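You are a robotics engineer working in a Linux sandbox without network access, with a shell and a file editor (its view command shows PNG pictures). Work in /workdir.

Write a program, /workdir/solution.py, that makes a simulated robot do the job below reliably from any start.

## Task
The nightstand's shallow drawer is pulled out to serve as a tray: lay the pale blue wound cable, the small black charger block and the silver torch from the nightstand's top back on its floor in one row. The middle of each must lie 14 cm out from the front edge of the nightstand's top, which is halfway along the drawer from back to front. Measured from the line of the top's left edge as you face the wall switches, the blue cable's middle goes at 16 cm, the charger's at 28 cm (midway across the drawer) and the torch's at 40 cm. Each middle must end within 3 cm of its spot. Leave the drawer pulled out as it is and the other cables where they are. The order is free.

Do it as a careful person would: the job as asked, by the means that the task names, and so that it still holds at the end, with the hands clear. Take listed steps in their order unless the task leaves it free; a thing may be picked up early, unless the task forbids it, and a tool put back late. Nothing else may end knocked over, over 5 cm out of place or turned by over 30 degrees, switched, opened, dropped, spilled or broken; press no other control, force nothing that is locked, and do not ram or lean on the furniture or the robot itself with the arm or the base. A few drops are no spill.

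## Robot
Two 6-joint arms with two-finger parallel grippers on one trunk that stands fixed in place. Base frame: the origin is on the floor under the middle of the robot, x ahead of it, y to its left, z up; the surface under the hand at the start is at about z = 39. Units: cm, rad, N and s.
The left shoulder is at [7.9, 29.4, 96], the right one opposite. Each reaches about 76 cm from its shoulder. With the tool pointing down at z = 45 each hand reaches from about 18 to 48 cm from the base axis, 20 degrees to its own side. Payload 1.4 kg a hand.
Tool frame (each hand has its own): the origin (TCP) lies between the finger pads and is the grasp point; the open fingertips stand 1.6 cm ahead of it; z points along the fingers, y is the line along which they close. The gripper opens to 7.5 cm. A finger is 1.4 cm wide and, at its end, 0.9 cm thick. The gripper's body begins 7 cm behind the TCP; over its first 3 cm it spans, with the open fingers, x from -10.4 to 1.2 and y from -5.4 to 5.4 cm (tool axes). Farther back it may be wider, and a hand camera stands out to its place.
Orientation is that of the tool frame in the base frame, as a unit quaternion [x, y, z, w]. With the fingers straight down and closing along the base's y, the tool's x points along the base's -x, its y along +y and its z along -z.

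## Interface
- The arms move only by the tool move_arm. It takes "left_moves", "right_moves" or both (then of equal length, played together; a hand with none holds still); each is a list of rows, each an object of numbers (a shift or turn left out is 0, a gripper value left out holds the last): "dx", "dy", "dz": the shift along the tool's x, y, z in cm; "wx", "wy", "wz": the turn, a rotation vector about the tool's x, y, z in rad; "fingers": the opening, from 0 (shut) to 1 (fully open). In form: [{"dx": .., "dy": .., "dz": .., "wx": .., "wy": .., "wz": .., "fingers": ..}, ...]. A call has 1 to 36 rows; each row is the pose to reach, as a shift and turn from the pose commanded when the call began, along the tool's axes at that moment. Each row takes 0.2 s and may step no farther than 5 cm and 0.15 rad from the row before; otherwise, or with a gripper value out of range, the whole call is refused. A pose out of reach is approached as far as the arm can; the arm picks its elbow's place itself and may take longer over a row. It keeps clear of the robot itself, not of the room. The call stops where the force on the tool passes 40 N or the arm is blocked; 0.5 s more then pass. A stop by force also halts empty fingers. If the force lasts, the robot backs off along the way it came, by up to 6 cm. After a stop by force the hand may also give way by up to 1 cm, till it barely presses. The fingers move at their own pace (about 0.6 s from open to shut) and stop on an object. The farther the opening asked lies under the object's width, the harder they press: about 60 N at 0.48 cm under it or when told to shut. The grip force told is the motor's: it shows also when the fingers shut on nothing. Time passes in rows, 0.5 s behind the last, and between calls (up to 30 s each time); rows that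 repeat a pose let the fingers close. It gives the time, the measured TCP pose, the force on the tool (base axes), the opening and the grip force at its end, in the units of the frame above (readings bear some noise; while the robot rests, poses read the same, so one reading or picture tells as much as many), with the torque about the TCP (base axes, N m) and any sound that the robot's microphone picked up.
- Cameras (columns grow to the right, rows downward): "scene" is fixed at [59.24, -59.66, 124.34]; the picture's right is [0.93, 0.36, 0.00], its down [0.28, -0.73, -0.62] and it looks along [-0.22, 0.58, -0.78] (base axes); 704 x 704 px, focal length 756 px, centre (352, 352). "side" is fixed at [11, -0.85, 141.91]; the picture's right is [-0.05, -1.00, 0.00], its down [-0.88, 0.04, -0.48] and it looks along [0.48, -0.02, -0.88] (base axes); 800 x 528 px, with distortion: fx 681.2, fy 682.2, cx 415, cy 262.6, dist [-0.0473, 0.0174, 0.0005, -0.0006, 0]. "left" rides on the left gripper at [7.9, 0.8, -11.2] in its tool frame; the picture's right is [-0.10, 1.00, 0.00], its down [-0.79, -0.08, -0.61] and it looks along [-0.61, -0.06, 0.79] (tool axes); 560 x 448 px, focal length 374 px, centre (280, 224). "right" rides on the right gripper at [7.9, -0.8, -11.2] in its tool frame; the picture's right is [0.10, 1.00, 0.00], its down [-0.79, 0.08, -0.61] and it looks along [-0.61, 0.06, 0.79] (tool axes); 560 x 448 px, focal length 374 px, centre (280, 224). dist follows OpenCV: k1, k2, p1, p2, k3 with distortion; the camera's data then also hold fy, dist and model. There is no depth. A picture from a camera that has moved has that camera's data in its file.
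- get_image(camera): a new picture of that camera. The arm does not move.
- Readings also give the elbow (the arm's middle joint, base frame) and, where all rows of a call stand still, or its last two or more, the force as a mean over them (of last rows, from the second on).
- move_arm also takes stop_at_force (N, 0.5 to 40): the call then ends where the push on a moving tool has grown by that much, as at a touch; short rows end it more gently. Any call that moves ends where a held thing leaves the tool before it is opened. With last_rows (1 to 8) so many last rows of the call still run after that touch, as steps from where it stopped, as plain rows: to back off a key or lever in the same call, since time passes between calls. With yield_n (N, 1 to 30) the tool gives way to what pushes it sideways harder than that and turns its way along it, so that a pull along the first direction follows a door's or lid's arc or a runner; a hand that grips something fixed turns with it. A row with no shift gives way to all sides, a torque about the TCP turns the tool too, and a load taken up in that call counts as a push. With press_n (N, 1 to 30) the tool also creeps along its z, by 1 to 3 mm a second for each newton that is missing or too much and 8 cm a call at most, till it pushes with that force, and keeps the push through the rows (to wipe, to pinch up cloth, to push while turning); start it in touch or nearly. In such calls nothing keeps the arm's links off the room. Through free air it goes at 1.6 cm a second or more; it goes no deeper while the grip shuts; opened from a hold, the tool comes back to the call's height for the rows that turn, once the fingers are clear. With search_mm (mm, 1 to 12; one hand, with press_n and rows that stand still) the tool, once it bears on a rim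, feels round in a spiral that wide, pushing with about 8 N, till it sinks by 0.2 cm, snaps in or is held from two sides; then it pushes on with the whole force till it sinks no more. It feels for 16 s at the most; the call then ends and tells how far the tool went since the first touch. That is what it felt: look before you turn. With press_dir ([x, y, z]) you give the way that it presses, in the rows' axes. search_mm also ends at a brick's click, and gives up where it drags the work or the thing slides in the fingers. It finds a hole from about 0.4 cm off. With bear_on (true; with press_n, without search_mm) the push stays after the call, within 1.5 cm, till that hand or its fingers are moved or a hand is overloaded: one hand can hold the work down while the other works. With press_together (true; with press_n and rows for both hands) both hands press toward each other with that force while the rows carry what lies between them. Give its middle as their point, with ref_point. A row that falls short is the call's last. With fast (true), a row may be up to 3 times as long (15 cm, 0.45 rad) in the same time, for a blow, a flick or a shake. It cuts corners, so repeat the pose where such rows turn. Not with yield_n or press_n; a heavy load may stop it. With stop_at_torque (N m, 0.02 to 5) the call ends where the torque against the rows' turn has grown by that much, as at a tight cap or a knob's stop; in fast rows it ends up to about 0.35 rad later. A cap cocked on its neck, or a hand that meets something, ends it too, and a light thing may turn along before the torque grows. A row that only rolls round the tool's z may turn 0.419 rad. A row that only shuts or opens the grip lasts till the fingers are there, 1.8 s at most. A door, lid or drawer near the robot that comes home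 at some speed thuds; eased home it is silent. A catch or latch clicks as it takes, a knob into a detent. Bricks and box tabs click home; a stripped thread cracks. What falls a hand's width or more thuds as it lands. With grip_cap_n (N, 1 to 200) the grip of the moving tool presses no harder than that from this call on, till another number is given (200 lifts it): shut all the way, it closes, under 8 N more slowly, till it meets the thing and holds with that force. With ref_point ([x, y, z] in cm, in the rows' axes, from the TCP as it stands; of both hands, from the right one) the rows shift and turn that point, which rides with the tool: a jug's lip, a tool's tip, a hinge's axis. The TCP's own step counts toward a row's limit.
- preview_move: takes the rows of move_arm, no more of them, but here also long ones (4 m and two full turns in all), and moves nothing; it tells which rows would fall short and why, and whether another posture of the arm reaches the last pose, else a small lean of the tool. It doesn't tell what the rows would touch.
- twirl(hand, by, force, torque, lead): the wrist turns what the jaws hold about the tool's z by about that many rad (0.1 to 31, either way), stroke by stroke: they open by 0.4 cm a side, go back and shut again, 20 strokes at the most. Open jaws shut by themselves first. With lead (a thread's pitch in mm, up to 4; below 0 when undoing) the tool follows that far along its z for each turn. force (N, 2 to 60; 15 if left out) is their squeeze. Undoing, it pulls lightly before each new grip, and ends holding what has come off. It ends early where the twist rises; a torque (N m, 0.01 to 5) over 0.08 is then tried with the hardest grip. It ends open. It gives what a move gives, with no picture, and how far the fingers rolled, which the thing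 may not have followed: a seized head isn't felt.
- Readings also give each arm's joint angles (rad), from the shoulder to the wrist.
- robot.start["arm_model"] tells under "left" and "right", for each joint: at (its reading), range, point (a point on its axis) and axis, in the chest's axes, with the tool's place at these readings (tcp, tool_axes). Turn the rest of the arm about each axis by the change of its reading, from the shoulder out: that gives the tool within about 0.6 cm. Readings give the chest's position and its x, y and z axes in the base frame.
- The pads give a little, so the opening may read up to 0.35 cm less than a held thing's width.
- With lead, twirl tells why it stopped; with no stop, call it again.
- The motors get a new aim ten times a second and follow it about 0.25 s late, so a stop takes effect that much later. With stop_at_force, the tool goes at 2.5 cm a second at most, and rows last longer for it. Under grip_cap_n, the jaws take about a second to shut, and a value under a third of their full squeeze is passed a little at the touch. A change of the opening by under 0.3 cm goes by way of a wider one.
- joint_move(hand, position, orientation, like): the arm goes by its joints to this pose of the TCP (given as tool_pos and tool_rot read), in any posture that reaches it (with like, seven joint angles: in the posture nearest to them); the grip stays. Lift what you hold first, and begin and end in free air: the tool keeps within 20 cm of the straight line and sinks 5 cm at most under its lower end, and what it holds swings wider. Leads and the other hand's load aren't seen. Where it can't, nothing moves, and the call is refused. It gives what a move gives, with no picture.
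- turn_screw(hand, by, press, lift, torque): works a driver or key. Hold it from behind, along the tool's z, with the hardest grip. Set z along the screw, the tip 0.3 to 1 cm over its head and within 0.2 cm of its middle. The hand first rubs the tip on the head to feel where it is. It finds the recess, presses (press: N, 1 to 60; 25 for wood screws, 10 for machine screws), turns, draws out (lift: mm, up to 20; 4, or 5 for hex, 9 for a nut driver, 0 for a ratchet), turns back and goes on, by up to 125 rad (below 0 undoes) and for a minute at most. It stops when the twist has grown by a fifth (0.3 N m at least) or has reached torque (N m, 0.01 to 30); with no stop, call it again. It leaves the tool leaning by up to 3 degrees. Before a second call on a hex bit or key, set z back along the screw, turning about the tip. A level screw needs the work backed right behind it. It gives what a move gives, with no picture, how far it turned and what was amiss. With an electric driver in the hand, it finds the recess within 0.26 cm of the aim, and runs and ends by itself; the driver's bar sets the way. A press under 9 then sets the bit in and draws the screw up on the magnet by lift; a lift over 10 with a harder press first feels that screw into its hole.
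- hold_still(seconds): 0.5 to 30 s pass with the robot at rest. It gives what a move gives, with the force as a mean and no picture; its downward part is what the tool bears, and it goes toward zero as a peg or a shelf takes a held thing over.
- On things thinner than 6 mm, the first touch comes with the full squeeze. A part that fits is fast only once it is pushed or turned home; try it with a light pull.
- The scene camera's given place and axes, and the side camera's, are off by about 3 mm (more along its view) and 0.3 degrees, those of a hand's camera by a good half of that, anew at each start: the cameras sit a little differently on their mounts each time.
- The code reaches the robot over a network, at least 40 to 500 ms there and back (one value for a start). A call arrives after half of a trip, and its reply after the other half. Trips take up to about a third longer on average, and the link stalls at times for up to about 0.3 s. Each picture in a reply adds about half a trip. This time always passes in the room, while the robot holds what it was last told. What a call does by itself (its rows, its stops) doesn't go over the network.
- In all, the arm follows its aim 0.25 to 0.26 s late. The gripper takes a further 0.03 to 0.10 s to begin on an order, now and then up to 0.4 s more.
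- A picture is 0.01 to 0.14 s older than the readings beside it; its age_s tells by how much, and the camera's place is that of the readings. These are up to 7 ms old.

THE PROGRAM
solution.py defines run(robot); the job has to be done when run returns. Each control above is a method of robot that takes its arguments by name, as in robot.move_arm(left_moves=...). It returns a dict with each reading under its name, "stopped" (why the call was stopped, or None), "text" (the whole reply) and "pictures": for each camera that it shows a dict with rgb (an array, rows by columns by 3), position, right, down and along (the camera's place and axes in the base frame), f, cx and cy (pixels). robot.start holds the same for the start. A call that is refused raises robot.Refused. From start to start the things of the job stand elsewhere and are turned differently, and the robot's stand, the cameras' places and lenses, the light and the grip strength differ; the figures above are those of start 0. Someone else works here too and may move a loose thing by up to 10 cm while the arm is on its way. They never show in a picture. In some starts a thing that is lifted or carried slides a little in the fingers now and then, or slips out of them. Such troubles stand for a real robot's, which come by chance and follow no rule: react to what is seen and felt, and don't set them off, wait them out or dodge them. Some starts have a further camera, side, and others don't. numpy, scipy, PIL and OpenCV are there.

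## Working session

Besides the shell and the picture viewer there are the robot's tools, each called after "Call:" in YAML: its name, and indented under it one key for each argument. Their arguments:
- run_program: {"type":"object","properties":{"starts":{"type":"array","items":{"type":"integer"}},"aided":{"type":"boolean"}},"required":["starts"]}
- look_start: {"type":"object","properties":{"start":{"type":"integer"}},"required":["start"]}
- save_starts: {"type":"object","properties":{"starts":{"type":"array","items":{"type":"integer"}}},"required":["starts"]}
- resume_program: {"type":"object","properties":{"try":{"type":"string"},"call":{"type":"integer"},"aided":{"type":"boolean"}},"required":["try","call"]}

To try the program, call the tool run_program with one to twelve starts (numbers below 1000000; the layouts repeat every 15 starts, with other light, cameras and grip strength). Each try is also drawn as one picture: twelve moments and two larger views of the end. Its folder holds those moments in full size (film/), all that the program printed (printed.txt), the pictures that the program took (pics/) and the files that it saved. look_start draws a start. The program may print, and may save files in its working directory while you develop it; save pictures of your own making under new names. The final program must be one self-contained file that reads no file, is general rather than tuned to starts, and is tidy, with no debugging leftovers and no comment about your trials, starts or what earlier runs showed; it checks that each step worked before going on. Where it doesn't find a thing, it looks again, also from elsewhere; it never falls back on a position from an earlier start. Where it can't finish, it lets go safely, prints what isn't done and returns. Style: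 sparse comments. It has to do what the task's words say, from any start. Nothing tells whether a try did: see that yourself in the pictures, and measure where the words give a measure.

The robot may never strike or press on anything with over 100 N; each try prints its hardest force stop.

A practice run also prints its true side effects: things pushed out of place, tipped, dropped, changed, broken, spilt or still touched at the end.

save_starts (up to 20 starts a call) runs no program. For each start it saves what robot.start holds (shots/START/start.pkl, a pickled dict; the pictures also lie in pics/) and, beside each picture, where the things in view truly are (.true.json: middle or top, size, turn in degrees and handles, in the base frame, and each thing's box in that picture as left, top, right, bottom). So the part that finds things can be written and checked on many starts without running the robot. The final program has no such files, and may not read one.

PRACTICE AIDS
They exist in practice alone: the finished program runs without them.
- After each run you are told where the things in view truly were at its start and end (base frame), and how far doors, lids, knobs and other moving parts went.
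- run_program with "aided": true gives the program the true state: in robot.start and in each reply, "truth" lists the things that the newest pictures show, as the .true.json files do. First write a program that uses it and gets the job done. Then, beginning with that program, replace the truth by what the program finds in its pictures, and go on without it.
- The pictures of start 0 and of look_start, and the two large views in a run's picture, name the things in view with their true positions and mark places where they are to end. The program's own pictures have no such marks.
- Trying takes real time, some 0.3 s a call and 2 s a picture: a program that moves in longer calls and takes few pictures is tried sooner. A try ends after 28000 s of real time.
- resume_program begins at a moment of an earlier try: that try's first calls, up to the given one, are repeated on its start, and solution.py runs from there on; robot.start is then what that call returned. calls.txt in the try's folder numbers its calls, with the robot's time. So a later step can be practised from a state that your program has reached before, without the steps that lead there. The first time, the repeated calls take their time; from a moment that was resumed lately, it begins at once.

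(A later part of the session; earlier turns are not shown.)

```bash
cd /workdir; ls -la . dev runs; cat dev/p1_head.py
```

```text
.:
total 52
drwxr-xr-x  7 agent agent  4096 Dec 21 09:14 .
drwxr-xr-x 22 root  root   4096 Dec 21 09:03 ..
drwxr-xr-x  2 agent agent  4096 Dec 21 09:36 dev
drwxr-xr-x  2 agent agent  4096 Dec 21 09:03 pics
drwxr-xr-x  9 agent agent  4096 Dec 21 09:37 runs
drwxr-xr-x 22 agent agent  4096 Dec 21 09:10 shots
-rw-r--r--  1 agent agent 21850 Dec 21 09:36 solution.py
drwxr-xr-x  3 agent agent  4096 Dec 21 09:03 start0

dev:
total 64
drwxr-xr-x 2 agent agent  4096 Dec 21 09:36 .
drwxr-xr-x 7 agent agent  4096 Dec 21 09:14 ..
-rw-r--r-- 1 agent agent  3825 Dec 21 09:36 aided_tail.py
-rw-r--r-- 1 agent agent   809 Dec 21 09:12 hand.py
-rw-r--r-- 1 agent agent  1160 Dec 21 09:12 herr.py
-rw-r--r-- 1 agent agent  1268 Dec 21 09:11 lib.py
-rw-r--r-- 1 agent agent 12323 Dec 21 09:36 p1_head.py
-rw-r--r-- 1 agent agent  5702 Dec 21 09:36 p3_arm.py
-rw-r--r-- 1 agent agent  1041 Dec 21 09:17 shp.py
-rw-r--r-- 1 agent agent  1250 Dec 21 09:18 stereo.py
-rw-r--r-- 1 agent agent  1131 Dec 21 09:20 tplan.py
-rw-r--r-- 1 agent agent   727 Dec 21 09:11 wf.py

runs:
total 36
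drwxr-xr-x 9 agent agent 4096 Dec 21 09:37 .
drwxr-xr-x 7 agent agent 4096 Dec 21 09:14 ..
drwxr-xr-x 4 agent agent 4096 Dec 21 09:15 002_start0
drwxr-xr-x 4 agent agent 4096 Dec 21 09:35 003_start0
drwxr-xr-x 4 agent agent 4096 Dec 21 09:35 003_start14
drwxr-xr-x 4 agent agent 4096 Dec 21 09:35 003_start3
drwxr-xr-x 4 agent agent 4096 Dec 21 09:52 004_start14
drwxr-xr-x 4 agent agent 4096 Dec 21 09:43 004_start3
drwxr-xr-x 4 agent agent 4096 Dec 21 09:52 004_start6
"""Lays the blue cable, the charger and the torch in a row in the nightstand's open drawer."""
import itertools
from dataclasses import dataclass

import cv2
import numpy as np
from scipy import ndimage
from scipy.spatial.transform import Rotation

# Lengths are in cm, angles in degrees.
# Nightstand frame: origin under the middle of the top's front edge, x to the wall, y to the left.
TOP_Z, FLOOR_Z = 52.0, 39.0
TOP = (0.0, 43.0, -28.0, 28.0)
FLOOR = (-28.2, 0.0, -23.55, 23.55)
PANEL = (-30.0, -28.2, -25.7, 25.7)
LEFT_SIDE = (-28.2, 0.0, 23.55, 24.75)
RIGHT_SIDE = (-28.2, 0.0, -24.75, -23.55)
PANEL_Z, SIDE_Z = 49.4, 48.0
SOLIDS = [(TOP, TOP_Z), (FLOOR, FLOOR_Z), (PANEL, PANEL_Z), (LEFT_SIDE, SIDE_Z), (RIGHT_SIDE, SIDE_Z),
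          ((43.0, 99.0, -99.0, 99.0), 199.0),   # wall
          ((-99.0, 43.0, 31.0, 99.0), 59.0),    # left bed
          ((-99.0, 43.0, -99.0, -38.0), 58.0)]  # right bed
CLUTTER_HEIGHT = 2.8

ROW_OUT = 14.0
FROM_LEFT = {"torch": 40.0, "cable": 16.0, "charger": 28.0}
TOLERANCE = 3.0
GOOD_ENOUGH = 1.5

HANDS = ("left", "right")
ARM_AXIS = {"left": np.array([6.0, 30.0]), "right": np.array([6.0, -30.0])}
SHOULDER_OUT, SHOULDER_Z = 2.0, 96.0
UPPER_ARM, FOREARM, WRIST_LINK = 26.4, 25.23, 7.4
WRIST_IN_TOOL = np.array([-4.4, 0.0, -16.63])
FULL_GAP = 7.5
FINGERS_DOWN = Rotation.from_quat([0, 1, 0, 0])
CARRY_Z = 58.5
HOVER = 6.0


def wrap(angle):
    return (angle + 180.0) % 360.0 - 180.0


def turned(xy, angle):
    c, s = np.cos(np.radians(angle)), np.sin(np.radians(angle))
    xy = np.asarray(xy, float)
    return np.stack([c * xy[..., 0] - s * xy[..., 1], s * xy[..., 0] + c * xy[..., 1]], -1)


@dataclass
class Frame:
    """A level frame: where the nightstand stands, or where a thing's middle lies on the surface z."""
    xy: np.ndarray
    yaw: float
    z: float = 0.0

    def to_base(self, points):
        points = np.array(points, float)
        points[..., :2] = turned(points[..., :2], self.yaw) + self.xy
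        points[..., 2:] += self.z
        return points

    def from_base(self, points):
        points = np.array(points, float)
        points[..., :2] = turned(points[..., :2] - self.xy, -self.yaw)
        points[..., 2:] -= self.z
        return points


def block(x0, x1, y0, y1, z0, z1):
    return np.array(list(itertools.product((x0, x1), (y0, y1), (z0, z1))), float)


def drum(*sections):
    """A round body along x, from (x, radius) sections that each rest on the surface."""
    a = np.radians(np.arange(0, 360, 30))
    return np.vstack([np.c_[np.full(len(a), x), r * np.cos(a), r + r * np.sin(a)] for x, r in sections])


def lump(x, y, rx, ry, z0, z1):
    a = np.radians(np.arange(0, 360, 36))
    rings = ((0.7, z0), (1.0, (z0 + z1) / 2), (0.7, z1))
    return np.vstack([np.c_[x + k * rx * np.cos(a), y + k * ry * np.sin(a), np.full(len(a), z)] for k, z in rings])


# Convex parts of each thing, about its middle, with x along its length.
SHAPES = {
    "torch": [drum((-8.35, 1.6), (2.3, 1.75)), drum((2.3, 1.75), (4.3, 2.15), (8.35, 2.2))],
    "cable": [lump(-1.9, 1.25, 1.6, 1.75, 0.0, 2.0), lump(2.0, 1.35, 1.7, 1.55, 0.0, 2.0),
              lump(0.0, 1.25, 1.2, 1.2, 0.0, 2.1), block(-3.7, -2.6, -1.8, 0.5, 1.2, 1.9),
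              np.vstack([block(0.2, 0.6, -1.0, 0.1, 0.1, 0.8), block(2.9, 3.4, -2.1, -0.9, 0.1, 0.7)])],
    "charger": [block(-2.9, 1.3, -1.8, 1.8, 0.0, 2.3)],
}
# Ways to hold each thing: the point gripped, the hand's turn from the thing's x, the width there, a cost.
GRIPS = {
    "torch": [((x, 0.0), 0, 3.4, cost) for x, cost in ((-1.5, 1.0), (-2.5, 0.0), (-3.5, 1.2), (-4.5, 3.0))],
    "cable": [((-0.1, 1.0), turn, 4.0, (turn / 14) ** 2) for turn in range(-40, 41, 10)],
    "charger": [((-0.8, 0.0), 0, 3.6, 0.0), ((0.0, 0.0), 90, 5.8, 6.0)],
}


# A tool pose is (x, y, z, heading, tilt, lean): fingers down, then leaned about the heading,
# tilted toward it, and closing across it.
def rotation(pose):
    angles = np.asarray(pose, float)[..., 3:] * (1, -1, 1)
    return Rotation.from_euler("ZYX", angles, degrees=True) * FINGERS_DOWN


def raised(pose, height):
    return pose + np.array([0, 0, height, 0, 0, 0])


def reach_margin(hand, poses):
    """How far inside the arm's limits the poses lie, in cm or a like measure of angle."""
    axes = rotation(poses).as_matrix()
    wrist = poses[:, :3] + axes @ WRIST_IN_TOOL
    out = wrist[:, :2] - ARM_AXIS[hand]
    radius = np.linalg.norm(out, axis=1)
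    out = np.c_[out / radius[:, None], np.zeros(len(poses))]
    across = np.cross([0, 0, 1], out)
    pitch = np.arctan2(axes[:, 2, 2], (axes[:, :, 2] * out).sum(1))
    link = out * np.cos(pitch)[:, None] + np.outer(np.sin(pitch), [0, 0, 1])
    roll = np.arccos(np.clip((np.cross(across, link) * axes[:, :, 0]).sum(1), -1, 1))
    r = radius - SHOULDER_OUT - WRIST_LINK * np.cos(pitch)
    z = wrist[:, 2] - SHOULDER_Z - WRIST_LINK * np.sin(pitch)
    span, slope = np.hypot(r, z), np.arctan2(z, r)
    upper = slope + np.arccos(np.clip((UPPER_ARM**2 + span**2 - FOREARM**2) / (2 * UPPER_ARM * span), -1, 1))
    fore = slope - np.arccos(np.clip((FOREARM**2 + span**2 - UPPER_ARM**2) / (2 * FOREARM * span), -1, 1))
    bend = fore - pitch
    return np.min([51.3 - span, 15 * (upper + 0.488), 10 * (2.05 - roll),
                   10 * (1.77 - bend), 10 * (bend + 1.29)], axis=0)


def twist(hand, poses):
    out = poses[..., :2] - ARM_AXIS[hand]
    return wrap(poses[..., 3] - np.degrees(np.arctan2(out[..., 1], out[..., 0])))


def tip_depth(poses, gap):
    """How far the lowest corner of the fingertips lies under the TCP."""
    up = np.abs(rotation(poses).as_matrix()[..., 2, :])
    return 0.7 * up[..., 0] + (gap / 2 + 0.9) * up[..., 1] + 1.6 * up[..., 2]


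def hand_balls(gap):
    """Balls (x, y, z, radius) in the tool frame that cover the fingers, the body and the camera."""
    finger = [(0.3, 0.45, 0.8, 0.5), (-0.6, 0.45, 0.6, 0.5), (0.2, 0.5, -1.0, 0.6), (-2.3, 0.5, -1.0, 0.6),
              (0.2, 0.7, -3.5, 0.8), (-4.6, 0.7, -3.2, 0.8), (-7.2, 0.8, -4.8, 0.8), (-9.7, 0.8, -5.6, 0.8)]
    balls = [(x, side * (gap / 2 + y), z, r) for x, y, z, r in finger for side in (1, -1)]
    balls += [(x, y, z, 1.0) for x in (0.3, -4.6, -9.5) for y in (-4.5, 0, 4.5) for z in (-7.8, -10)]
    balls += [(8.3, -0.8, -12, 1.7), (8.3, 0.8, -12, 1.7), (4.5, 0, -12.2, 1.2), (-4.4, 0, -16.6, 4.0)]
    return np.array(balls)


CELL = 0.25
MAP_X, MAP_Y = np.arange(-32, 45, CELL), np.arange(-30, 30, CELL)


def within(xy, rectangle, margin=0.0):
    x0, x1, y0, y1 = rectangle
    x, y = xy[..., 0], xy[..., 1]
    return (x > x0 + margin) & (x < x1 - margin) & (y > y0 + margin) & (y < y1 - margin)


def cells(xy):
    return (np.clip(np.rint((xy[..., 0] - MAP_X[0]) / CELL).astype(int), 0, len(MAP_X) - 1),
            np.clip(np.rint((xy[..., 1] - MAP_Y[0]) / CELL).astype(int), 0, len(MAP_Y) - 1))


def footprint(stand, name, place):
    mask = np.zeros((len(MAP_X), len(MAP_Y)), np.uint8)
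    for part in SHAPES[name]:
        i, j = cells(stand.from_base(place.to_base(part)))
        cv2.fillConvexPoly(mask, cv2.convexHull(np.c_[j, i].astype(np.int32)), 1)
    return mask > 0


def spot(stand, name):
    return stand.to_base([-ROW_OUT, TOP[3] - FROM_LEFT[name]])


class Room:
    """Distances to the furniture and to the loose things that lie on it."""

    def __init__(self, stand, clutter):
        self.stand = stand
        self.to_clutter = ndimage.distance_transform_edt(~clutter) * CELL

    def distance(self, points):
        p = self.stand.from_base(points)
        x, y, z = p[..., 0], p[..., 1], p[..., 2]
        above = z - np.where(x > 0, TOP_Z, FLOOR_Z) - CLUTTER_HEIGHT
        nearest = np.hypot(self.to_clutter[cells(p)], np.maximum(above, 0))
        for (x0, x1, y0, y1), height in SOLIDS:
            gaps = np.stack([np.maximum(x0 - x, x - x1), np.maximum(y0 - y, y - y1), z - height])
            nearest = np.minimum(nearest, np.linalg.norm(np.maximum(gaps, 0), axis=0) + np.minimum(gaps.max(0), 0))
        return nearest

    def crowding(self, poses, gap):
        """How much of the clearance that the hand's pose errors call for is missing."""
        balls = hand_balls(gap)
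        centres = np.einsum("nij,kj->nki", rotation(poses).as_matrix(), balls[:, :3]) + poses[:, None, :3]
        centres[..., 2] += balls[:, 2] > 0  # the fingertips are meant to come down to the surface
        wanted = 0.6 + 0.11 * np.hypot(balls[:, 0], balls[:, 2])
        return np.maximum(wanted + balls[:, 3] - self.distance(centres), 0).max(1)

    def squeeze(self, outlines):
        """How far outlines on the drawer's floor come within a finger's width of walls and things."""
        p = self.stand.from_base(outlines)
        x, y = p[..., 0], p[..., 1]
        free = np.min([self.to_clutter[cells(p)], x - FLOOR[0], FLOOR[1] - x, y - FLOOR[2], FLOOR[3] - y], axis=0)
        return np.maximum(2.0 - free.min(1), 0)


@dataclass
class Grasp:
    hand: str
    pose: np.ndarray
    gap: float
    width: float
    cost: float


def grasps(room, name, place):
    """Reachable ways to take the thing, best first."""
    found = []
    slants = np.array(list(itertools.product(range(-15, 51, 5), range(-21, 22, 7))), float)
    for (point, turn, width, cost), flip, hand in itertools.product(GRIPS[name], (0, 180), HANDS):
        for gap in sorted({min(width + spare, FULL_GAP) for spare in (1.6, 2.4, 3.2)}):
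            poses = np.c_[np.tile([*place.to_base(point), 0, wrap(place.yaw + turn + flip)], (len(slants), 1)), slants]
            poses[:, 2] = place.z + 0.25 + tip_depth(poses, gap)
            margin = np.minimum(reach_margin(hand, poses), reach_margin(hand, raised(poses, HOVER)))
            poses, margin = poses[margin > 0.2], margin[margin > 0.2]
            if not len(poses):
                continue
            crowding = room.crowding(poses, gap)
            costs = (cost + (poses[:, 4] / 20) ** 2 + (poses[:, 5] / 8) ** 2 + 2 * np.maximum(1.2 - margin, 0)
                     + (twist(hand, poses) / 90) ** 2 + 8 * crowding + 1.2 * (width + 3.2 - gap))
            found += [Grasp(hand, poses[i], gap, width, costs[i]) for i in np.argsort(costs)[:3] if crowding[i] < 1.3]
    return sorted(found, key=lambda grasp: grasp.cost)


def best_release(room, name, place, grasp):
    """The cost and tool pose that lay the thing, held so, on its spot or else as near as there is room."""
    steps = (0, 0.7, -0.7, 2, -2, 4, -4, 6, -6)
    options = np.array(list(itertools.product(steps, steps, range(-180, 180, 10))), float)
    middles, turns = spot(room.stand, name) + options[:, :2], options[:, 2]
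    poses = np.tile(raised(grasp.pose, FLOOR_Z - place.z), (len(options), 1))
    poses[:, :2] = middles + turned(grasp.pose[:2] - place.xy, turns)
    poses[:, 3] = wrap(poses[:, 3] + turns)
    margin = np.minimum(reach_margin(grasp.hand, poses),
                        reach_margin(grasp.hand, raised(poses, CARRY_Z - FLOOR_Z - 2)))
    keep = margin > 0.3
    if not keep.any():
        return np.inf, None
    poses, middles, turns, margin = poses[keep], middles[keep], turns[keep], margin[keep]
    hull = cv2.convexHull(np.vstack(SHAPES[name])[:, :2].astype(np.float32))[:, 0]
    outline = np.vstack([hull, (hull + np.roll(hull, 1, axis=0)) / 2])
    outlines = middles[:, None] + turned(outline[None], (place.yaw + turns)[:, None])
    squeeze = room.squeeze(outlines)
    crowding = room.crowding(poses, grasp.gap)
    off = np.linalg.norm(options[keep, :2], axis=1)
    askew = np.sin(np.radians(place.yaw + turns - room.stand.yaw)) ** 2
    row_cost = 2 * off + (14.0 if name == "torch" else 1.0) * askew
    detour_cost = (5 if place.z == TOP_Z else 12) + 0.3 * off + askew
    costs = (np.where(off < 1.2, row_cost, detour_cost) + 12 * crowding + 4 * squeeze
             + 2 * np.maximum(1.2 - margin, 0) + (twist(grasp.hand, poses) / 90) ** 2 + np.abs(turns) / 120)
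    costs[(crowding > 1.2) | (squeeze > 1.7)] = np.inf
    return costs.min(), poses[costs.argmin()]


def plan(room, name, place):
    best, least = None, np.inf
    for grasp in grasps(room, name, place)[:25]:
        if grasp.cost >= least:
            break
        cost, release = best_release(room, name, place, grasp)
        if grasp.cost + cost < least:
            best, least = (grasp, release), grasp.cost + cost
    return best
```

```bash
cd /workdir; cat dev/p3_arm.py; cat dev/aided_tail.py; cat dev/lib.py; cat dev/tplan.py
```

```text
class Arm:
    """One arm. Its aim is the pose last commanded, its pose the one read."""

    def __init__(self, robot, hand):
        self.robot, self.hand = robot, hand
        self.note(robot.start)
        self.aim = self.pose.copy()
        self.parked = False

    def note(self, reply):
        turn = Rotation.from_quat(reply[f"{self.hand}_tool_rot"]) * FINGERS_DOWN.inv()
        self.pose = np.r_[reply[f"{self.hand}_tool_pos"], turn.as_euler("ZYX", degrees=True) * (1, -1, 1)]
        self.gap = reply[f"{self.hand}_finger_gap"]
        self.joints = reply[f"{self.hand}_joint angles"]
        self.stopped = reply["stopped"]

    def path(self, goal, step):
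        """Poses from the aim to the goal, swinging round the arm's axis, eased at both ends."""
        ends = []
        for pose in (self.aim, goal):
            x, y = pose[:2] - ARM_AXIS[self.hand]
            ends.append(np.r_[np.hypot(x, y), np.degrees(np.arctan2(y, x)), pose[2], twist(self.hand, pose), pose[4:]])
        for count in itertools.count(2):
            t = np.linspace(0, 1, count + 1)
            t -= 0.6 * np.sin(2 * np.pi * t) / (2 * np.pi)
            poses = ends[0] + np.outer(t, ends[1] - ends[0])
            poses[:, 3] += poses[:, 1]
            poses[:, :2] = ARM_AXIS[self.hand] + turned(poses[:, :1] * (1, 0), poses[:, 1])
            turns = (rotation(poses[:-1]).inv() * rotation(poses[1:])).magnitude()
            if np.linalg.norm(np.diff(poses[:, :3], axis=0), axis=1).max() <= step and turns.max() <= 0.11:
                return poses[1:]

    def follow(self, poses, gaps):
        """Sends the poses as rows; false if the robot stopped on the way."""
        self.parked = False
        for first in range(0, len(poses), 22):
            part = poses[first:first + 22]
            back = rotation(self.aim).inv()
            steps = np.c_[back.apply(part[:, :3] - self.aim[:3]), (back * rotation(part)).as_rotvec()]
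            rows = [dict(zip(("dx", "dy", "dz", "wx", "wy", "wz"), step.tolist())) for step in steps]
            for row, gap in zip(rows, gaps[first:]):
                row["fingers"] = float(np.clip(gap / FULL_GAP, 0, 1))
            self.note(self.robot.move_arm(**{f"{self.hand}_moves": rows}))
            if self.stopped:
                print(f"The {self.hand} arm was stopped: {self.stopped}")
                self.aim = self.pose.copy()
                return False
            self.aim = part[-1].copy()
        return True

    def move(self, goal, step=4.5, gap=None):
        poses = self.path(goal, step)
        return self.follow(poses, [] if gap is None else [gap] * len(poses))

    def correct(self, goal, step=1.0):
        """Moves on by what the reading still lacks of the goal."""
        lag = np.clip(self.aim[:3] - self.pose[:3], -2.5, 2.5)
        return self.move(np.r_[goal[:3] + lag, goal[3:]], step)

    def touch_down(self, goal, gap=None):
        """Comes down over the goal in small steps till the hand lags at a touch, and eases off.

        Gives the height of the touch over the goal, or None if the arm was stopped.
        """
        if not self.move(raised(goal, 2.6), 2.0, gap):
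            return None
        lag = self.pose[2] - self.aim[2]
        for height in (1.7, 1.1, 0.7, 0.3, -0.1, -0.5, -0.9):
            step = self.pose[2] - goal[2] - height
            if step < 0.2:
                continue
            target = raised(self.aim, -min(step, 1.0))
            if height > 0.5:
                target[:2] += np.clip(0.8 * (goal[:2] - self.pose[:2]), -0.8, 0.8)
            before = self.pose[2], self.aim[2]
            if not self.move(target, 0.5):
                return None
            sunk, asked = before[0] - self.pose[2], before[1] - self.aim[2]
            DEBUG and print("     step", self.pose[:3] - goal[:3], (self.pose - self.aim)[:3], round(asked, 2), round(sunk, 2))
            if sunk < 0.4 * asked and self.pose[2] - self.aim[2] > lag + 0.2:
                self.move(raised(self.aim, self.pose[2] - self.aim[2] - lag))
                break
            lag = self.pose[2] - self.aim[2] if sunk > 0.85 * asked else lag
        return self.pose[2] - goal[2]

    def set_gap(self, gap, sink=0.0):
        """Moves the fingers gently, lowering the hand meanwhile."""
        share = np.minimum(np.arange(1, 9) / 6, 1)
        poses = np.array([raised(self.aim, -sink * k) for k in share])
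        return self.follow(poses, self.gap + (gap - self.gap) * share)

    def rise(self, z, step=3.0):
        return self.aim[2] >= z or self.move(raised(self.aim, z - self.aim[2]), step)

    def station(self, bearing):
        bearing *= 1 if self.hand == "left" else -1
        return np.r_[ARM_AXIS[self.hand] + turned([32.0, 0.0], bearing), 83.0, bearing, 0.0, 0.0]

    def swing(self, bearing):
        """Goes by the joints, which also makes the aim known again after a stop."""
        goal = self.station(bearing)
        self.note(self.robot.joint_move(hand=self.hand, position=goal[:3].tolist(),
                                        orientation=rotation(goal).as_quat().tolist(), like=list(self.joints)))
        self.aim = self.pose.copy() if self.stopped else goal
        return not self.stopped

    def park(self):
        """Swings the open hand out of the fixed cameras' sight."""
        if not self.parked:
            self.rise(63.0)
            self.move(self.station(0), gap=FULL_GAP)
            self.parked = self.swing(65)

    def go_over(self, pose):
        if not (self.swing(0) if self.parked else self.rise(63.0)):
            return False
        high = raised(pose, max(63 - pose[2], 1.0))
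        return self.move(high, gap=FULL_GAP) and self.move(pose, 3.0)


import pickle, json
DEBUG=True
np.set_printoptions(precision=2, suppress=True, linewidth=200)
def truth_things(reply):
    out = {}
    for t in reply['truth']:
        n = t['name']
        if n == 'wound cable': n = {7.4: 'cable', 9.6: 'white', 10.2: 'dark'}[max(t['size'])]
        if n == 'nightstand drawer': n = 'floor' if 'top' in t else 'drawer'
        out[n] = t
    return out
def truth_place(name, t):
    return Frame(np.array(t['centre'][:2]), t['yaw'] + (90 if name == 'charger' else 0), TOP_Z if t['centre'][2] > 48 else FLOOR_Z)
def truth_clutter(stand, T, skip):
    m = np.zeros((len(MAP_X), len(MAP_Y)), bool)
    for n, t in T.items():
        if n == skip or 'size' not in t or 'centre' not in t: continue
        if n in SHAPES: m |= footprint(stand, n, truth_place(n, t))
        elif n in ('white', 'dark', 'small plug', 'wide plug'):
            a, b = t['size'][0] / 2, t['size'][1] / 2
            SHAPES['_'] = [lump(0, 0, a, b, 0, 1)]; m |= footprint(stand, '_', truth_place(n, t)); del SHAPES['_']
    return m

def run(robot):
    arms = {h: Arm(robot, h) for h in HANDS}
    T = truth_things(robot.start)
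    stand = Frame(np.array([T['floor']['top'][0] + 14, T['floor']['top'][1]]), 0.0)
    log = []
    def shot(cam, tag, name=None):
        r = robot.get_image(camera=cam)
        T.update(truth_things(r))
        log.append(dict(cam=cam, tag=tag, name=name, pic=r['pictures'][cam], truth=dict(T), seen=list(truth_things(r)), poses={h: a.pose.copy() for h, a in arms.items()}, gaps={h: a.gap for h, a in arms.items()}))
        pickle.dump(log, open('log.pkl', 'wb'))
    def survey():
        for a in arms.values(): a.park()
        for c in ('scene', 'side'):
            if c in robot.start['pictures']: shot(c, 'survey')
    def show(tag, arm, name):
        t = T[name]; print('  ', tag, arm.pose, 'aim-read', (arm.aim - arm.pose)[:3], 'gap', arm.gap, arm.stopped, '|', t['centre'], t['yaw'], t['tilt'])
    survey()
    for name in ('torch', 'cable', 'charger'):
        for attempt in range(4):
            place = truth_place(name, T[name])
            off = np.linalg.norm(place.xy - spot(stand, name))
            print(name, 'at', T[name]['centre'], T[name]['yaw'], T[name]['tilt'], 'off', round(off, 2))
            if place.z == FLOOR_Z and off < GOOD_ENOUGH: break
            room = Room(stand, truth_clutter(stand, T, name))
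            p = plan(room, name, place)
            if p is None: print('no plan'); break
            g, rel = p; arm = arms[g.hand]
            print('  plan', g.hand, g.pose, round(g.gap,1), rel)
            if not arm.go_over(raised(g.pose, HOVER)): survey(); continue
            shot(g.hand, 'hover', name); show('hover', arm, name)
            if np.linalg.norm(truth_place(name, T[name]).xy - place.xy) > 0.5:
                print('  MOVED'); survey(); continue
            h = arm.touch_down(g.pose, g.gap); shot(g.hand, 'down', name); show('down %s' % h, arm, name)
            if h is None or h > 1.2: survey(); continue
            sink = tip_depth(g.pose, g.gap) - tip_depth(g.pose, g.width - 1)
            arm.set_gap(0, sink); shot(g.hand, 'shut', name); show('shut', arm, name)
            z = CARRY_Z if place.z == TOP_Z else arm.pose[2] + 3
            ok = arm.rise(z + 1, 1.5); show('lift', arm, name)
            if ok and arm.pose[2] < z - 0.3: ok = arm.rise(arm.aim[2] + z - arm.pose[2], 1.5)
            ok = ok and arm.move(np.r_[rel[:2], arm.aim[2], rel[3:]], 2.5)
            shot(g.hand, 'carry', name); show('carry', arm, name)
            if ok:
                h = arm.touch_down(raised(rel, -sink)); shot(g.hand, 'set', name); show('set %s' % h, arm, name)
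            arm.set_gap(g.gap, -sink); shot(g.hand, 'open', name); show('open', arm, name)
            arm.rise(arm.aim[2] + 4, 1.5)
            survey()
import pickle, json, glob, numpy as np, cv2
def load(i): return pickle.load(open(f'/workdir/shots/{i}/start.pkl','rb'))
def truth(i):
    seen={}
    for f in glob.glob(f'/workdir/shots/{i}/pics/*.true.json'):
        for t in json.load(open(f))['things']:
            n=t['name']
            if n=='wound cable': n={7.4:'blue',9.6:'white',10.2:'dark'}[t['size'][0]]
            if n=='nightstand drawer': n='floor' if 'top' in t else 'drawer'
            seen[n]=t
    return seen
def project(p,P):
    P=np.asarray(P,float)-p['position']
    z=P@p['along']; x=P@p['right']/z; y=P@p['down']/z
    if 'dist' in p:
        k1,k2,p1,p2,k3=p['dist']; r=x*x+y*y; g=1+r*(k1+r*(k2+r*k3))
        x,y=x*g+2*p1*x*y+p2*(r+2*x*x), y*g+p1*(r+2*y*y)+2*p2*x*y
    return np.stack([p['f']*x+p['cx'],p.get('fy',p['f'])*y+p['cy']],-1)
def rect(p,z,x0,x1,y0,y1,s=10):
    xs=x1-(np.arange(int((x1-x0)*s))+.5)/s; ys=y1-(np.arange(int((y1-y0)*s))+.5)/s
    X,Y=np.meshgrid(xs,ys,indexing='ij')
    uv=project(p,np.stack([X,Y,np.full_like(X,z)],-1)).astype(np.float32)-.5
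    return cv2.remap(p['rgb'],uv[...,0],uv[...,1],cv2.INTER_CUBIC)
def gam(im,g=.6): return (255*(im/255.)**g).astype(np.uint8)
def save(n,im): cv2.imwrite(n,np.ascontiguousarray(im[...,::-1]) if im.ndim==3 else im)
import sys, time; sys.path.insert(0,'/workdir')
from solution import *
import lib
for i in range(15):
    T=lib.truth(i); T['cable']=T.pop('blue')
    stand = Frame(np.array([T['floor']['top'][0] + 14, T['floor']['top'][1]]), 0.0)
    T['dark']=dict(centre=[*stand.to_base([-5.2,-17.9]),40.1],size=[10.2,3.5,2.2],yaw=-90)
    print('start',i,stand.xy)
    for name in ('torch','cable','charger'):
        for k in range(3):
            place=truth_place(name,T[name]); t=time.time()
            room=Room(stand,truth_clutter(stand,T,name)); p=plan(room,name,place)
            if p is None: print('  ',name,'NO PLAN'); break
            g,rel=p; turn=wrap(rel[3]-g.pose[3]); xy=rel[:2]-turned(g.pose[:2]-place.xy,turn)
            T[name]=dict(T[name],centre=[*xy,40],yaw=T[name]['yaw']+turn)
            off=xy-spot(stand,name)
            print('  ',name,g.hand,g.pose,'gap',round(g.gap,1),'c',round(g.cost,1),'rel',round(best_release(room,name,place,g)[0],1),'hd',rel[3].round(),'yaw',round(wrap(place.yaw+turn)),off,'dturn',round(wrap(g.pose[3]-place.yaw)),round(time.time()-t,1))
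            if np.linalg.norm(off)<1.2: break
```

```bash
cd /workdir; ls runs/004_start6 runs/004_start6/film; grep -v step runs/004_start6/printed.txt | cut -c1-220
```

```text
runs/004_start6:
calls.txt
film
film.png
log.pkl
pics
printed.txt
solution.py

runs/004_start6/film:
00_0s.png
01_29s.png
02_55s.png
03_89s.png
04_114s.png
05_151s.png
06_188s.png
07_249s.png
08_301s.png
09_393s.png
10_443s.png
11_475s.png
torch at [67.4, -30.6, 54.2] 0.0 0 off 32.39
  plan right [ 64.9  -30.6   53.93   0.    40.     0.  ] 6.6 [ 38.39 -15.08  40.93 -50.    40.     0.  ]
   hover [ 64.81 -30.4   60.26   0.19  39.52  -0.19] aim-read [ 0.09 -0.2  -0.33] gap 7.51 None | [72.5, -28.6, 54.2] 1.0 0
  MOVED
torch at [72.5, -28.6, 54.2] 1.0 0 off 36.4
  plan right [ 69.   -28.66  54.14   1.    50.     7.  ] 6.6 [ 39.36 -13.3   41.14  41.    50.     7.  ]
   hover [ 68.95 -28.52  60.4    0.91  49.57   6.78] aim-read [ 0.05 -0.14 -0.26] gap 7.51 None | [72.5, -28.6, 54.2] 1.0 0
   down -0.3560369360447879 [ 69.46 -28.79  53.78   1.04  51.99   6.76] aim-read [-0.85 -0.09 -0.66] gap 6.59 None | [72.5, -28.6, 54.2] 1.0 0
   shut [ 69.25 -28.93  53.7    1.26  51.22   6.39] aim-read [-0.64  0.05 -0.74] gap 2.86 None | [72.5, -28.5, 54.2] 6.0 2
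   lift [ 66.59 -28.85  56.96   0.98  45.92   6.81] aim-read [ 2.02 -0.03  2.54] gap 2.86 None | [72.5, -28.5, 54.2] 6.0 2
   carry [ 38.3  -14.    59.93  39.33  46.72   7.95] aim-read [1.06 0.7  1.11] gap 2.86 None | [40.6, -12.0, 60.4] 45.0 4
   set -0.1915311177677168 [ 39.84 -13.03  40.78  40.69  49.08   6.83] aim-read [0.27 0.29 0.38] gap 2.86 None | [42.3, -11.2, 41.4] 46.0 3
   open [ 39.62 -13.05  40.89  40.76  49.46   7.07] aim-read [0.49 0.31 0.43] gap 6.58 None | [42.3, -11.3, 41.2] 45.0 0
torch at [42.3, -11.3, 41.2] 45.0 0 off 7.14
  plan right [ 39.83 -13.77  41.35  45.     0.    -7.  ] 6.6 [ 34.83 -18.48  41.35  25.     0.    -7.  ]
   hover [ 40.1  -13.42  47.62  44.89   0.5   -6.9 ] aim-read [-0.27 -0.35 -0.27] gap 7.47 None | [42.3, -11.3, 41.2] 45.0 0
   down -0.2599250849277297 [ 39.86 -13.71  41.09  44.87   0.18  -6.77] aim-read [-0.35 -0.49 -0.43] gap 6.59 None | [42.3, -11.3, 41.2] 45.0 0
   shut [ 39.77 -13.78  40.89  44.87   0.18  -6.77] aim-read [-0.26 -0.42 -0.49] gap 2.93 None | [42.5, -11.5, 41.2] 48.0 0
   lift [ 38.3  -14.72  44.06  44.92  -1.65  -6.39] aim-read [1.21 0.52 0.83] gap 2.85 None | [42.5, -11.5, 41.2] 48.0 0
   carry [ 33.6  -18.69  44.23  25.49  -1.77  -6.77] aim-read [1.23 0.21 0.66] gap 2.83 None | [37.1, -17.4, 44.0] 27.0 10
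   set -0.23399946377692515 [ 35.1  -18.44  40.86  25.1   -0.26  -6.99] aim-read [-0.27 -0.24 -0.31] gap 2.81 None | [38.7, -17.3, 41.3] 26.0 10
   open [ 35.48 -19.22  41.12  25.15   0.12  -8.96] aim-read [-0.65  0.54 -0.31] gap 6.64 None | [38.6, -17.0, 41.2] 27.0 0
torch at [38.6, -17.0, 41.2] 27.0 0 off 0.6
cable at [58.7, 12.4, 52.9] 166.0 10 off 21.39
  plan left [ 58.56  11.41  53.99 -14.    30.     0.  ] 7.2 [38.79  6.38 40.99 46.   30.    0.  ]
   hover [ 58.58  11.42  60.46 -14.14  29.9   -0.03] aim-read [-0.02 -0.01 -0.47] gap 7.51 None | [58.7, 12.4, 52.9] 166.0 10
   down 0.25435935394489917 [ 58.78  11.32  54.24 -14.04  30.15  -0.03] aim-read [-0.4   0.15 -0.6 ] gap 7.17 None | [58.7, 12.4, 52.9] 166.0 10
   shut [ 59.04  11.25  54.3  -14.01  30.86  -0.18] aim-read [-0.66  0.22 -0.66] gap 2.57 None | [58.9, 13.1, 53.0] 172.0 5
   lift [ 57.87  11.7   58.42 -14.11  29.05  -0.02] aim-read [ 0.51 -0.23  1.08] gap 2.57 None | [58.9, 13.1, 53.0] 172.0 5
   carry [38.46  6.76 58.85 45.36 29.68  0.68] aim-read [ 0.33 -0.38  0.65] gap 2.56 None | [37.9, 8.7, 57.7] -127.0 1
   set 0.18435935394489888 [38.98  6.38 41.17 46.39 29.71 -0.39] aim-read [-0.29  0.45 -0.39] gap 2.56 None | [38.6, 8.5, 40.1] -126.0 1
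   open [38.2   7.59 41.48 43.48 31.    3.86] aim-read [ 0.49 -0.76 -0.7 ] gap 7.13 None | [38.7, 8.6, 39.9] -126.0 10
cable at [38.7, 8.6, 39.9] -126.0 10 off 1.75
  plan left [  39.57    8.09   40.9  -126.      5.      0.  ] 7.2 [ 38.18   7.99  40.9  -16.     5.     0.  ]
   hover [  39.83    7.77   47.3  -125.72    4.98    0.67] aim-read [-0.26  0.32 -0.4 ] gap 7.46 None | [38.7, 8.6, 39.9] -126.0 10
   down 0.13507946312984842 [  39.7     8.01   41.04 -125.7     4.87    0.21] aim-read [-0.43  0.42 -0.4 ] gap 7.15 None | [38.7, 8.6, 39.9] -126.0 10
   shut [  39.73    8.     40.97 -126.13    4.82    0.64] aim-read [-0.46  0.43 -0.33] gap 3.07 None | [38.5, 8.7, 39.9] -125.0 10
   lift [  38.85    8.72   44.4  -126.07    4.81   -0.65] aim-read [ 0.42 -0.29  0.57] gap 3.07 None | [38.5, 8.7, 39.9] -125.0 10
   carry [ 37.76   8.12  44.78 -16.45   4.77  -0.12] aim-read [ 0.42 -0.13  0.19] gap 3.07 None | [39.1, 8.1, 43.7] -16.0 11
   set -0.214920536870153 [ 38.29   7.98  40.69 -15.99   5.48  -0.27] aim-read [-0.43  0.3  -0.41] gap 2.98 None | [39.9, 8.1, 40.0] -14.0 9
   open [ 38.29   7.7   40.75 -15.95   5.57  -0.96] aim-read [-0.43  0.58 -0.47] gap 7.17 None | [39.9, 8.1, 39.9] -14.0 10
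cable at [39.9, 8.1, 39.9] -14.0 10 off 2.2
  plan left [ 40.04   9.09  40.98 -14.    15.     0.  ] 7.2 [ 38.32   7.95  40.98 -24.    15.     0.  ]
   hover [ 40.17   8.85  47.4  -13.86  15.32  -0.34] aim-read [-0.13  0.24 -0.42] gap 7.49 None | [39.9, 8.1, 39.9] -14.0 10
   down 0.5433453463657258 [ 40.87   8.42  41.52 -13.52  16.71  -1.27] aim-read [-1.13  0.97 -0.58] gap 7.17 None | [40.6, 7.4, 39.9] -14.0 11
   shut [ 40.72   8.37  42.2  -14.    15.32  -1.14] aim-read [-0.98  1.02 -1.26] gap 1.78 None | [41.1, 8.7, 40.1] -14.0 24
The left arm was stopped: stopped in row 5 (left hand): the held thing left the tool; the commanded pose is now the measured one
   lift [ 39.81   8.88  43.44 -14.03  14.81  -0.85] aim-read [0. 0. 0.] gap 0.0 stopped in row 5 (left hand): the held thing left the tool; the commanded pose is now the measured one | [41.1, 8.7, 40.1] -14.0 24
   carry [ 39.81   8.88  43.44 -14.03  14.81  -0.85] aim-read [0. 0. 0.] gap 0.0 stopped in row 5 (left hand): the held thing left the tool; the commanded pose is now the measured one | [41.1, 8.0, 39.9] -6.0 10
   open [ 39.8    8.97  43.35 -14.03  15.15  -0.8 ] aim-read [ 0.01 -0.09  0.09] gap 7.22 None | [41.1, 8.0, 39.9] -6.0 10
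cable at [41.1, 8.0, 39.9] -6.0 10 off 3.26
  plan left [41.11  9.   40.98 -6.   15.    0.  ] 7.2 [ 38.35   7.94  40.98 -26.    15.     0.  ]
   hover [41.18  8.74 47.29 -6.   14.97 -0.14] aim-read [-0.07  0.26 -0.31] gap 7.5 None | [41.1, 8.0, 39.9] -6.0 10
   down 0.6133453463657261 [41.46  8.79 41.59 -5.69 15.58 -0.73] aim-read [-0.59  0.64 -0.42] gap 7.2 None | [41.2, 7.9, 39.9] -6.0 11
   shut [41.99  8.45 42.34 -5.73 15.72 -1.29] aim-read [-1.12  0.98 -1.17] gap 1.8 None | [42.1, 8.8, 40.1] -10.0 24
The left arm was stopped: stopped in row 5 (left hand): the held thing left the tool; the commanded pose is now the measured one
   lift [40.79  9.13 43.29 -6.   15.24 -0.93] aim-read [0. 0. 0.] gap 0.03 stopped in row 5 (left hand): the held thing left the tool; the commanded pose is now the measured one | [42.1, 8.8, 40.1] -10.0 24
   carry [40.79  9.13 43.29 -6.   15.24 -0.93] aim-read [0. 0. 0.] gap 0.03 stopped in row 5 (left hand): the held thing left the tool; the commanded pose is now the measured one | [42.3, 8.0, 39.9] -19.0 10
   open [40.89  9.14 43.35 -6.   15.24 -0.93] aim-read [-0.1  -0.01 -0.06] gap 7.21 None | [42.3, 8.0, 39.9] -19.0 10
charger at [56.7, 2.0, 53.1] -90.0 90 off 19.97
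  plan left [55.9   2.   54.43  0.   30.   -7.  ] 6.8 [ 37.39  -4.49  41.43 -40.    30.    -7.  ]
   hover [55.85  2.07 60.78 -0.34 29.62 -6.79] aim-read [ 0.05 -0.07 -0.35] gap 7.49 None | [56.7, 2.0, 53.1] -90.0 90
   down 0.2808573356752504 [56.14  1.88 54.71 -0.1  30.19 -7.09] aim-read [-0.4   0.14 -0.66] gap 6.81 None | [56.7, 2.0, 53.1] -90.0 90
   shut [56.27  1.78 54.76 -0.04 30.55 -7.24] aim-read [-0.53  0.24 -0.93] gap 3.47 None | [56.9, 3.1, 53.3] -96.0 90
   lift [55.04  2.52 58.32 -0.56 28.68 -6.13] aim-read [ 0.7  -0.5   1.18] gap 3.47 None | [56.9, 3.1, 53.3] -96.0 90
   carry [ 37.05  -3.95  58.61 -39.33  28.58  -6.67] aim-read [ 0.34 -0.54  0.89] gap 3.47 None | [37.9, -2.5, 57.0] -134.0 87
   set 0.692495425071165 [ 37.64  -4.79  41.9  -39.58  30.85  -6.97] aim-read [-0.4   0.55 -0.3 ] gap 3.47 None | [38.6, -3.2, 40.3] -135.0 90
   open [ 37.    -4.99  41.96 -40.    30.41  -8.29] aim-read [ 0.24  0.75 -0.14] gap 6.81 None | [38.6, -3.3, 40.1] -140.0 90
charger at [38.6, -3.3, 40.1] -140.0 90 off 1.8
  plan left [ 38.09  -2.69  41.   -50.    25.     0.  ] 6.8 [ 37.49  -4.39  41.   -50.    25.     0.  ]
   hover [ 38.36  -3.04  47.42 -49.63  25.55   0.1 ] aim-read [-0.27  0.35 -0.42] gap 7.52 None | [38.6, -3.3, 40.1] -140.0 90
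   down 0.3940747575228727 [ 38.13  -2.63  41.39 -49.81  25.49  -0.28] aim-read [-0.33  0.71 -0.42] gap 6.76 None | [39.0, -3.6, 40.1] -143.0 90
   shut [ 38.21  -2.56  41.39 -49.85  25.9   -0.07] aim-read [-0.41  0.64 -0.42] gap 3.47 None | [40.5, -2.9, 40.2] -144.0 90
   lift [ 37.19  -1.45  44.7  -49.88  23.8   -0.27] aim-read [ 0.61 -0.47  0.69] gap 3.47 None | [40.5, -2.9, 40.2] -144.0 90
   carry [ 37.97  -4.84  45.97 -50.24  25.89   0.02] aim-read [-0.48  0.45 -0.58] gap 3.48 None | [40.4, -5.1, 44.7] -144.0 90
   set 0.5340747575228733 [ 38.02  -5.07  41.53 -50.23  26.69  -0.  ] aim-read [-0.69  0.8  -0.37] gap 3.48 None | [40.5, -5.1, 40.2] -144.0 91
   open [ 38.11  -5.02  41.54 -50.17  26.86   0.19] aim-read [-0.78  0.75 -0.38] gap 6.83 None | [40.5, -5.1, 40.1] -144.0 90
charger at [40.5, -5.1, 40.1] -144.0 90 off 2.5
  plan right [ 40.03  -4.45  41.42 -54.     5.     7.  ] 6.8 [37.2  -5.08 41.42  6.    5.    7.  ]
   hover [ 40.41  -4.34  47.97 -54.21   4.71   7.43] aim-read [-0.38 -0.11 -0.55] gap 7.48 None | [40.5, -5.1, 40.1] -144.0 90
   down -0.2150838152942356 [ 40.09  -4.42  41.2  -54.12   4.92   7.54] aim-read [-0.44 -0.38 -0.48] gap 6.81 None | [40.5, -5.1, 40.1] -144.0 90
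   shut [ 39.92  -4.5   41.06 -53.93   4.78   6.81] aim-read [-0.27 -0.3  -0.6 ] gap 3.49 None | [40.3, -5.2, 40.4] -143.0 90
   lift [ 39.14  -5.14  44.51 -53.89   4.69   5.99] aim-read [0.51 0.34 0.55] gap 3.49 None | [40.3, -5.2, 40.4] -143.0 90
   carry [37.67 -5.03 45.39  5.75  5.65  7.08] aim-read [-0.47 -0.05 -0.33] gap 3.49 None | [38.1, -5.8, 44.7] -84.0 91
   set -0.0001320683979670889 [37.3  -4.93 41.16  5.99  5.42  6.95] aim-read [-0.61 -0.15 -0.34] gap 3.48 None | [37.8, -5.7, 40.4] -83.0 91
   open [36.98 -4.63 41.26  5.75  5.33  7.55] aim-read [-0.29 -0.45 -0.18] gap 6.86 None | [37.8, -5.9, 40.1] -83.0 90
charger at [37.8, -5.9, 40.1] -83.0 90 off 0.92
```

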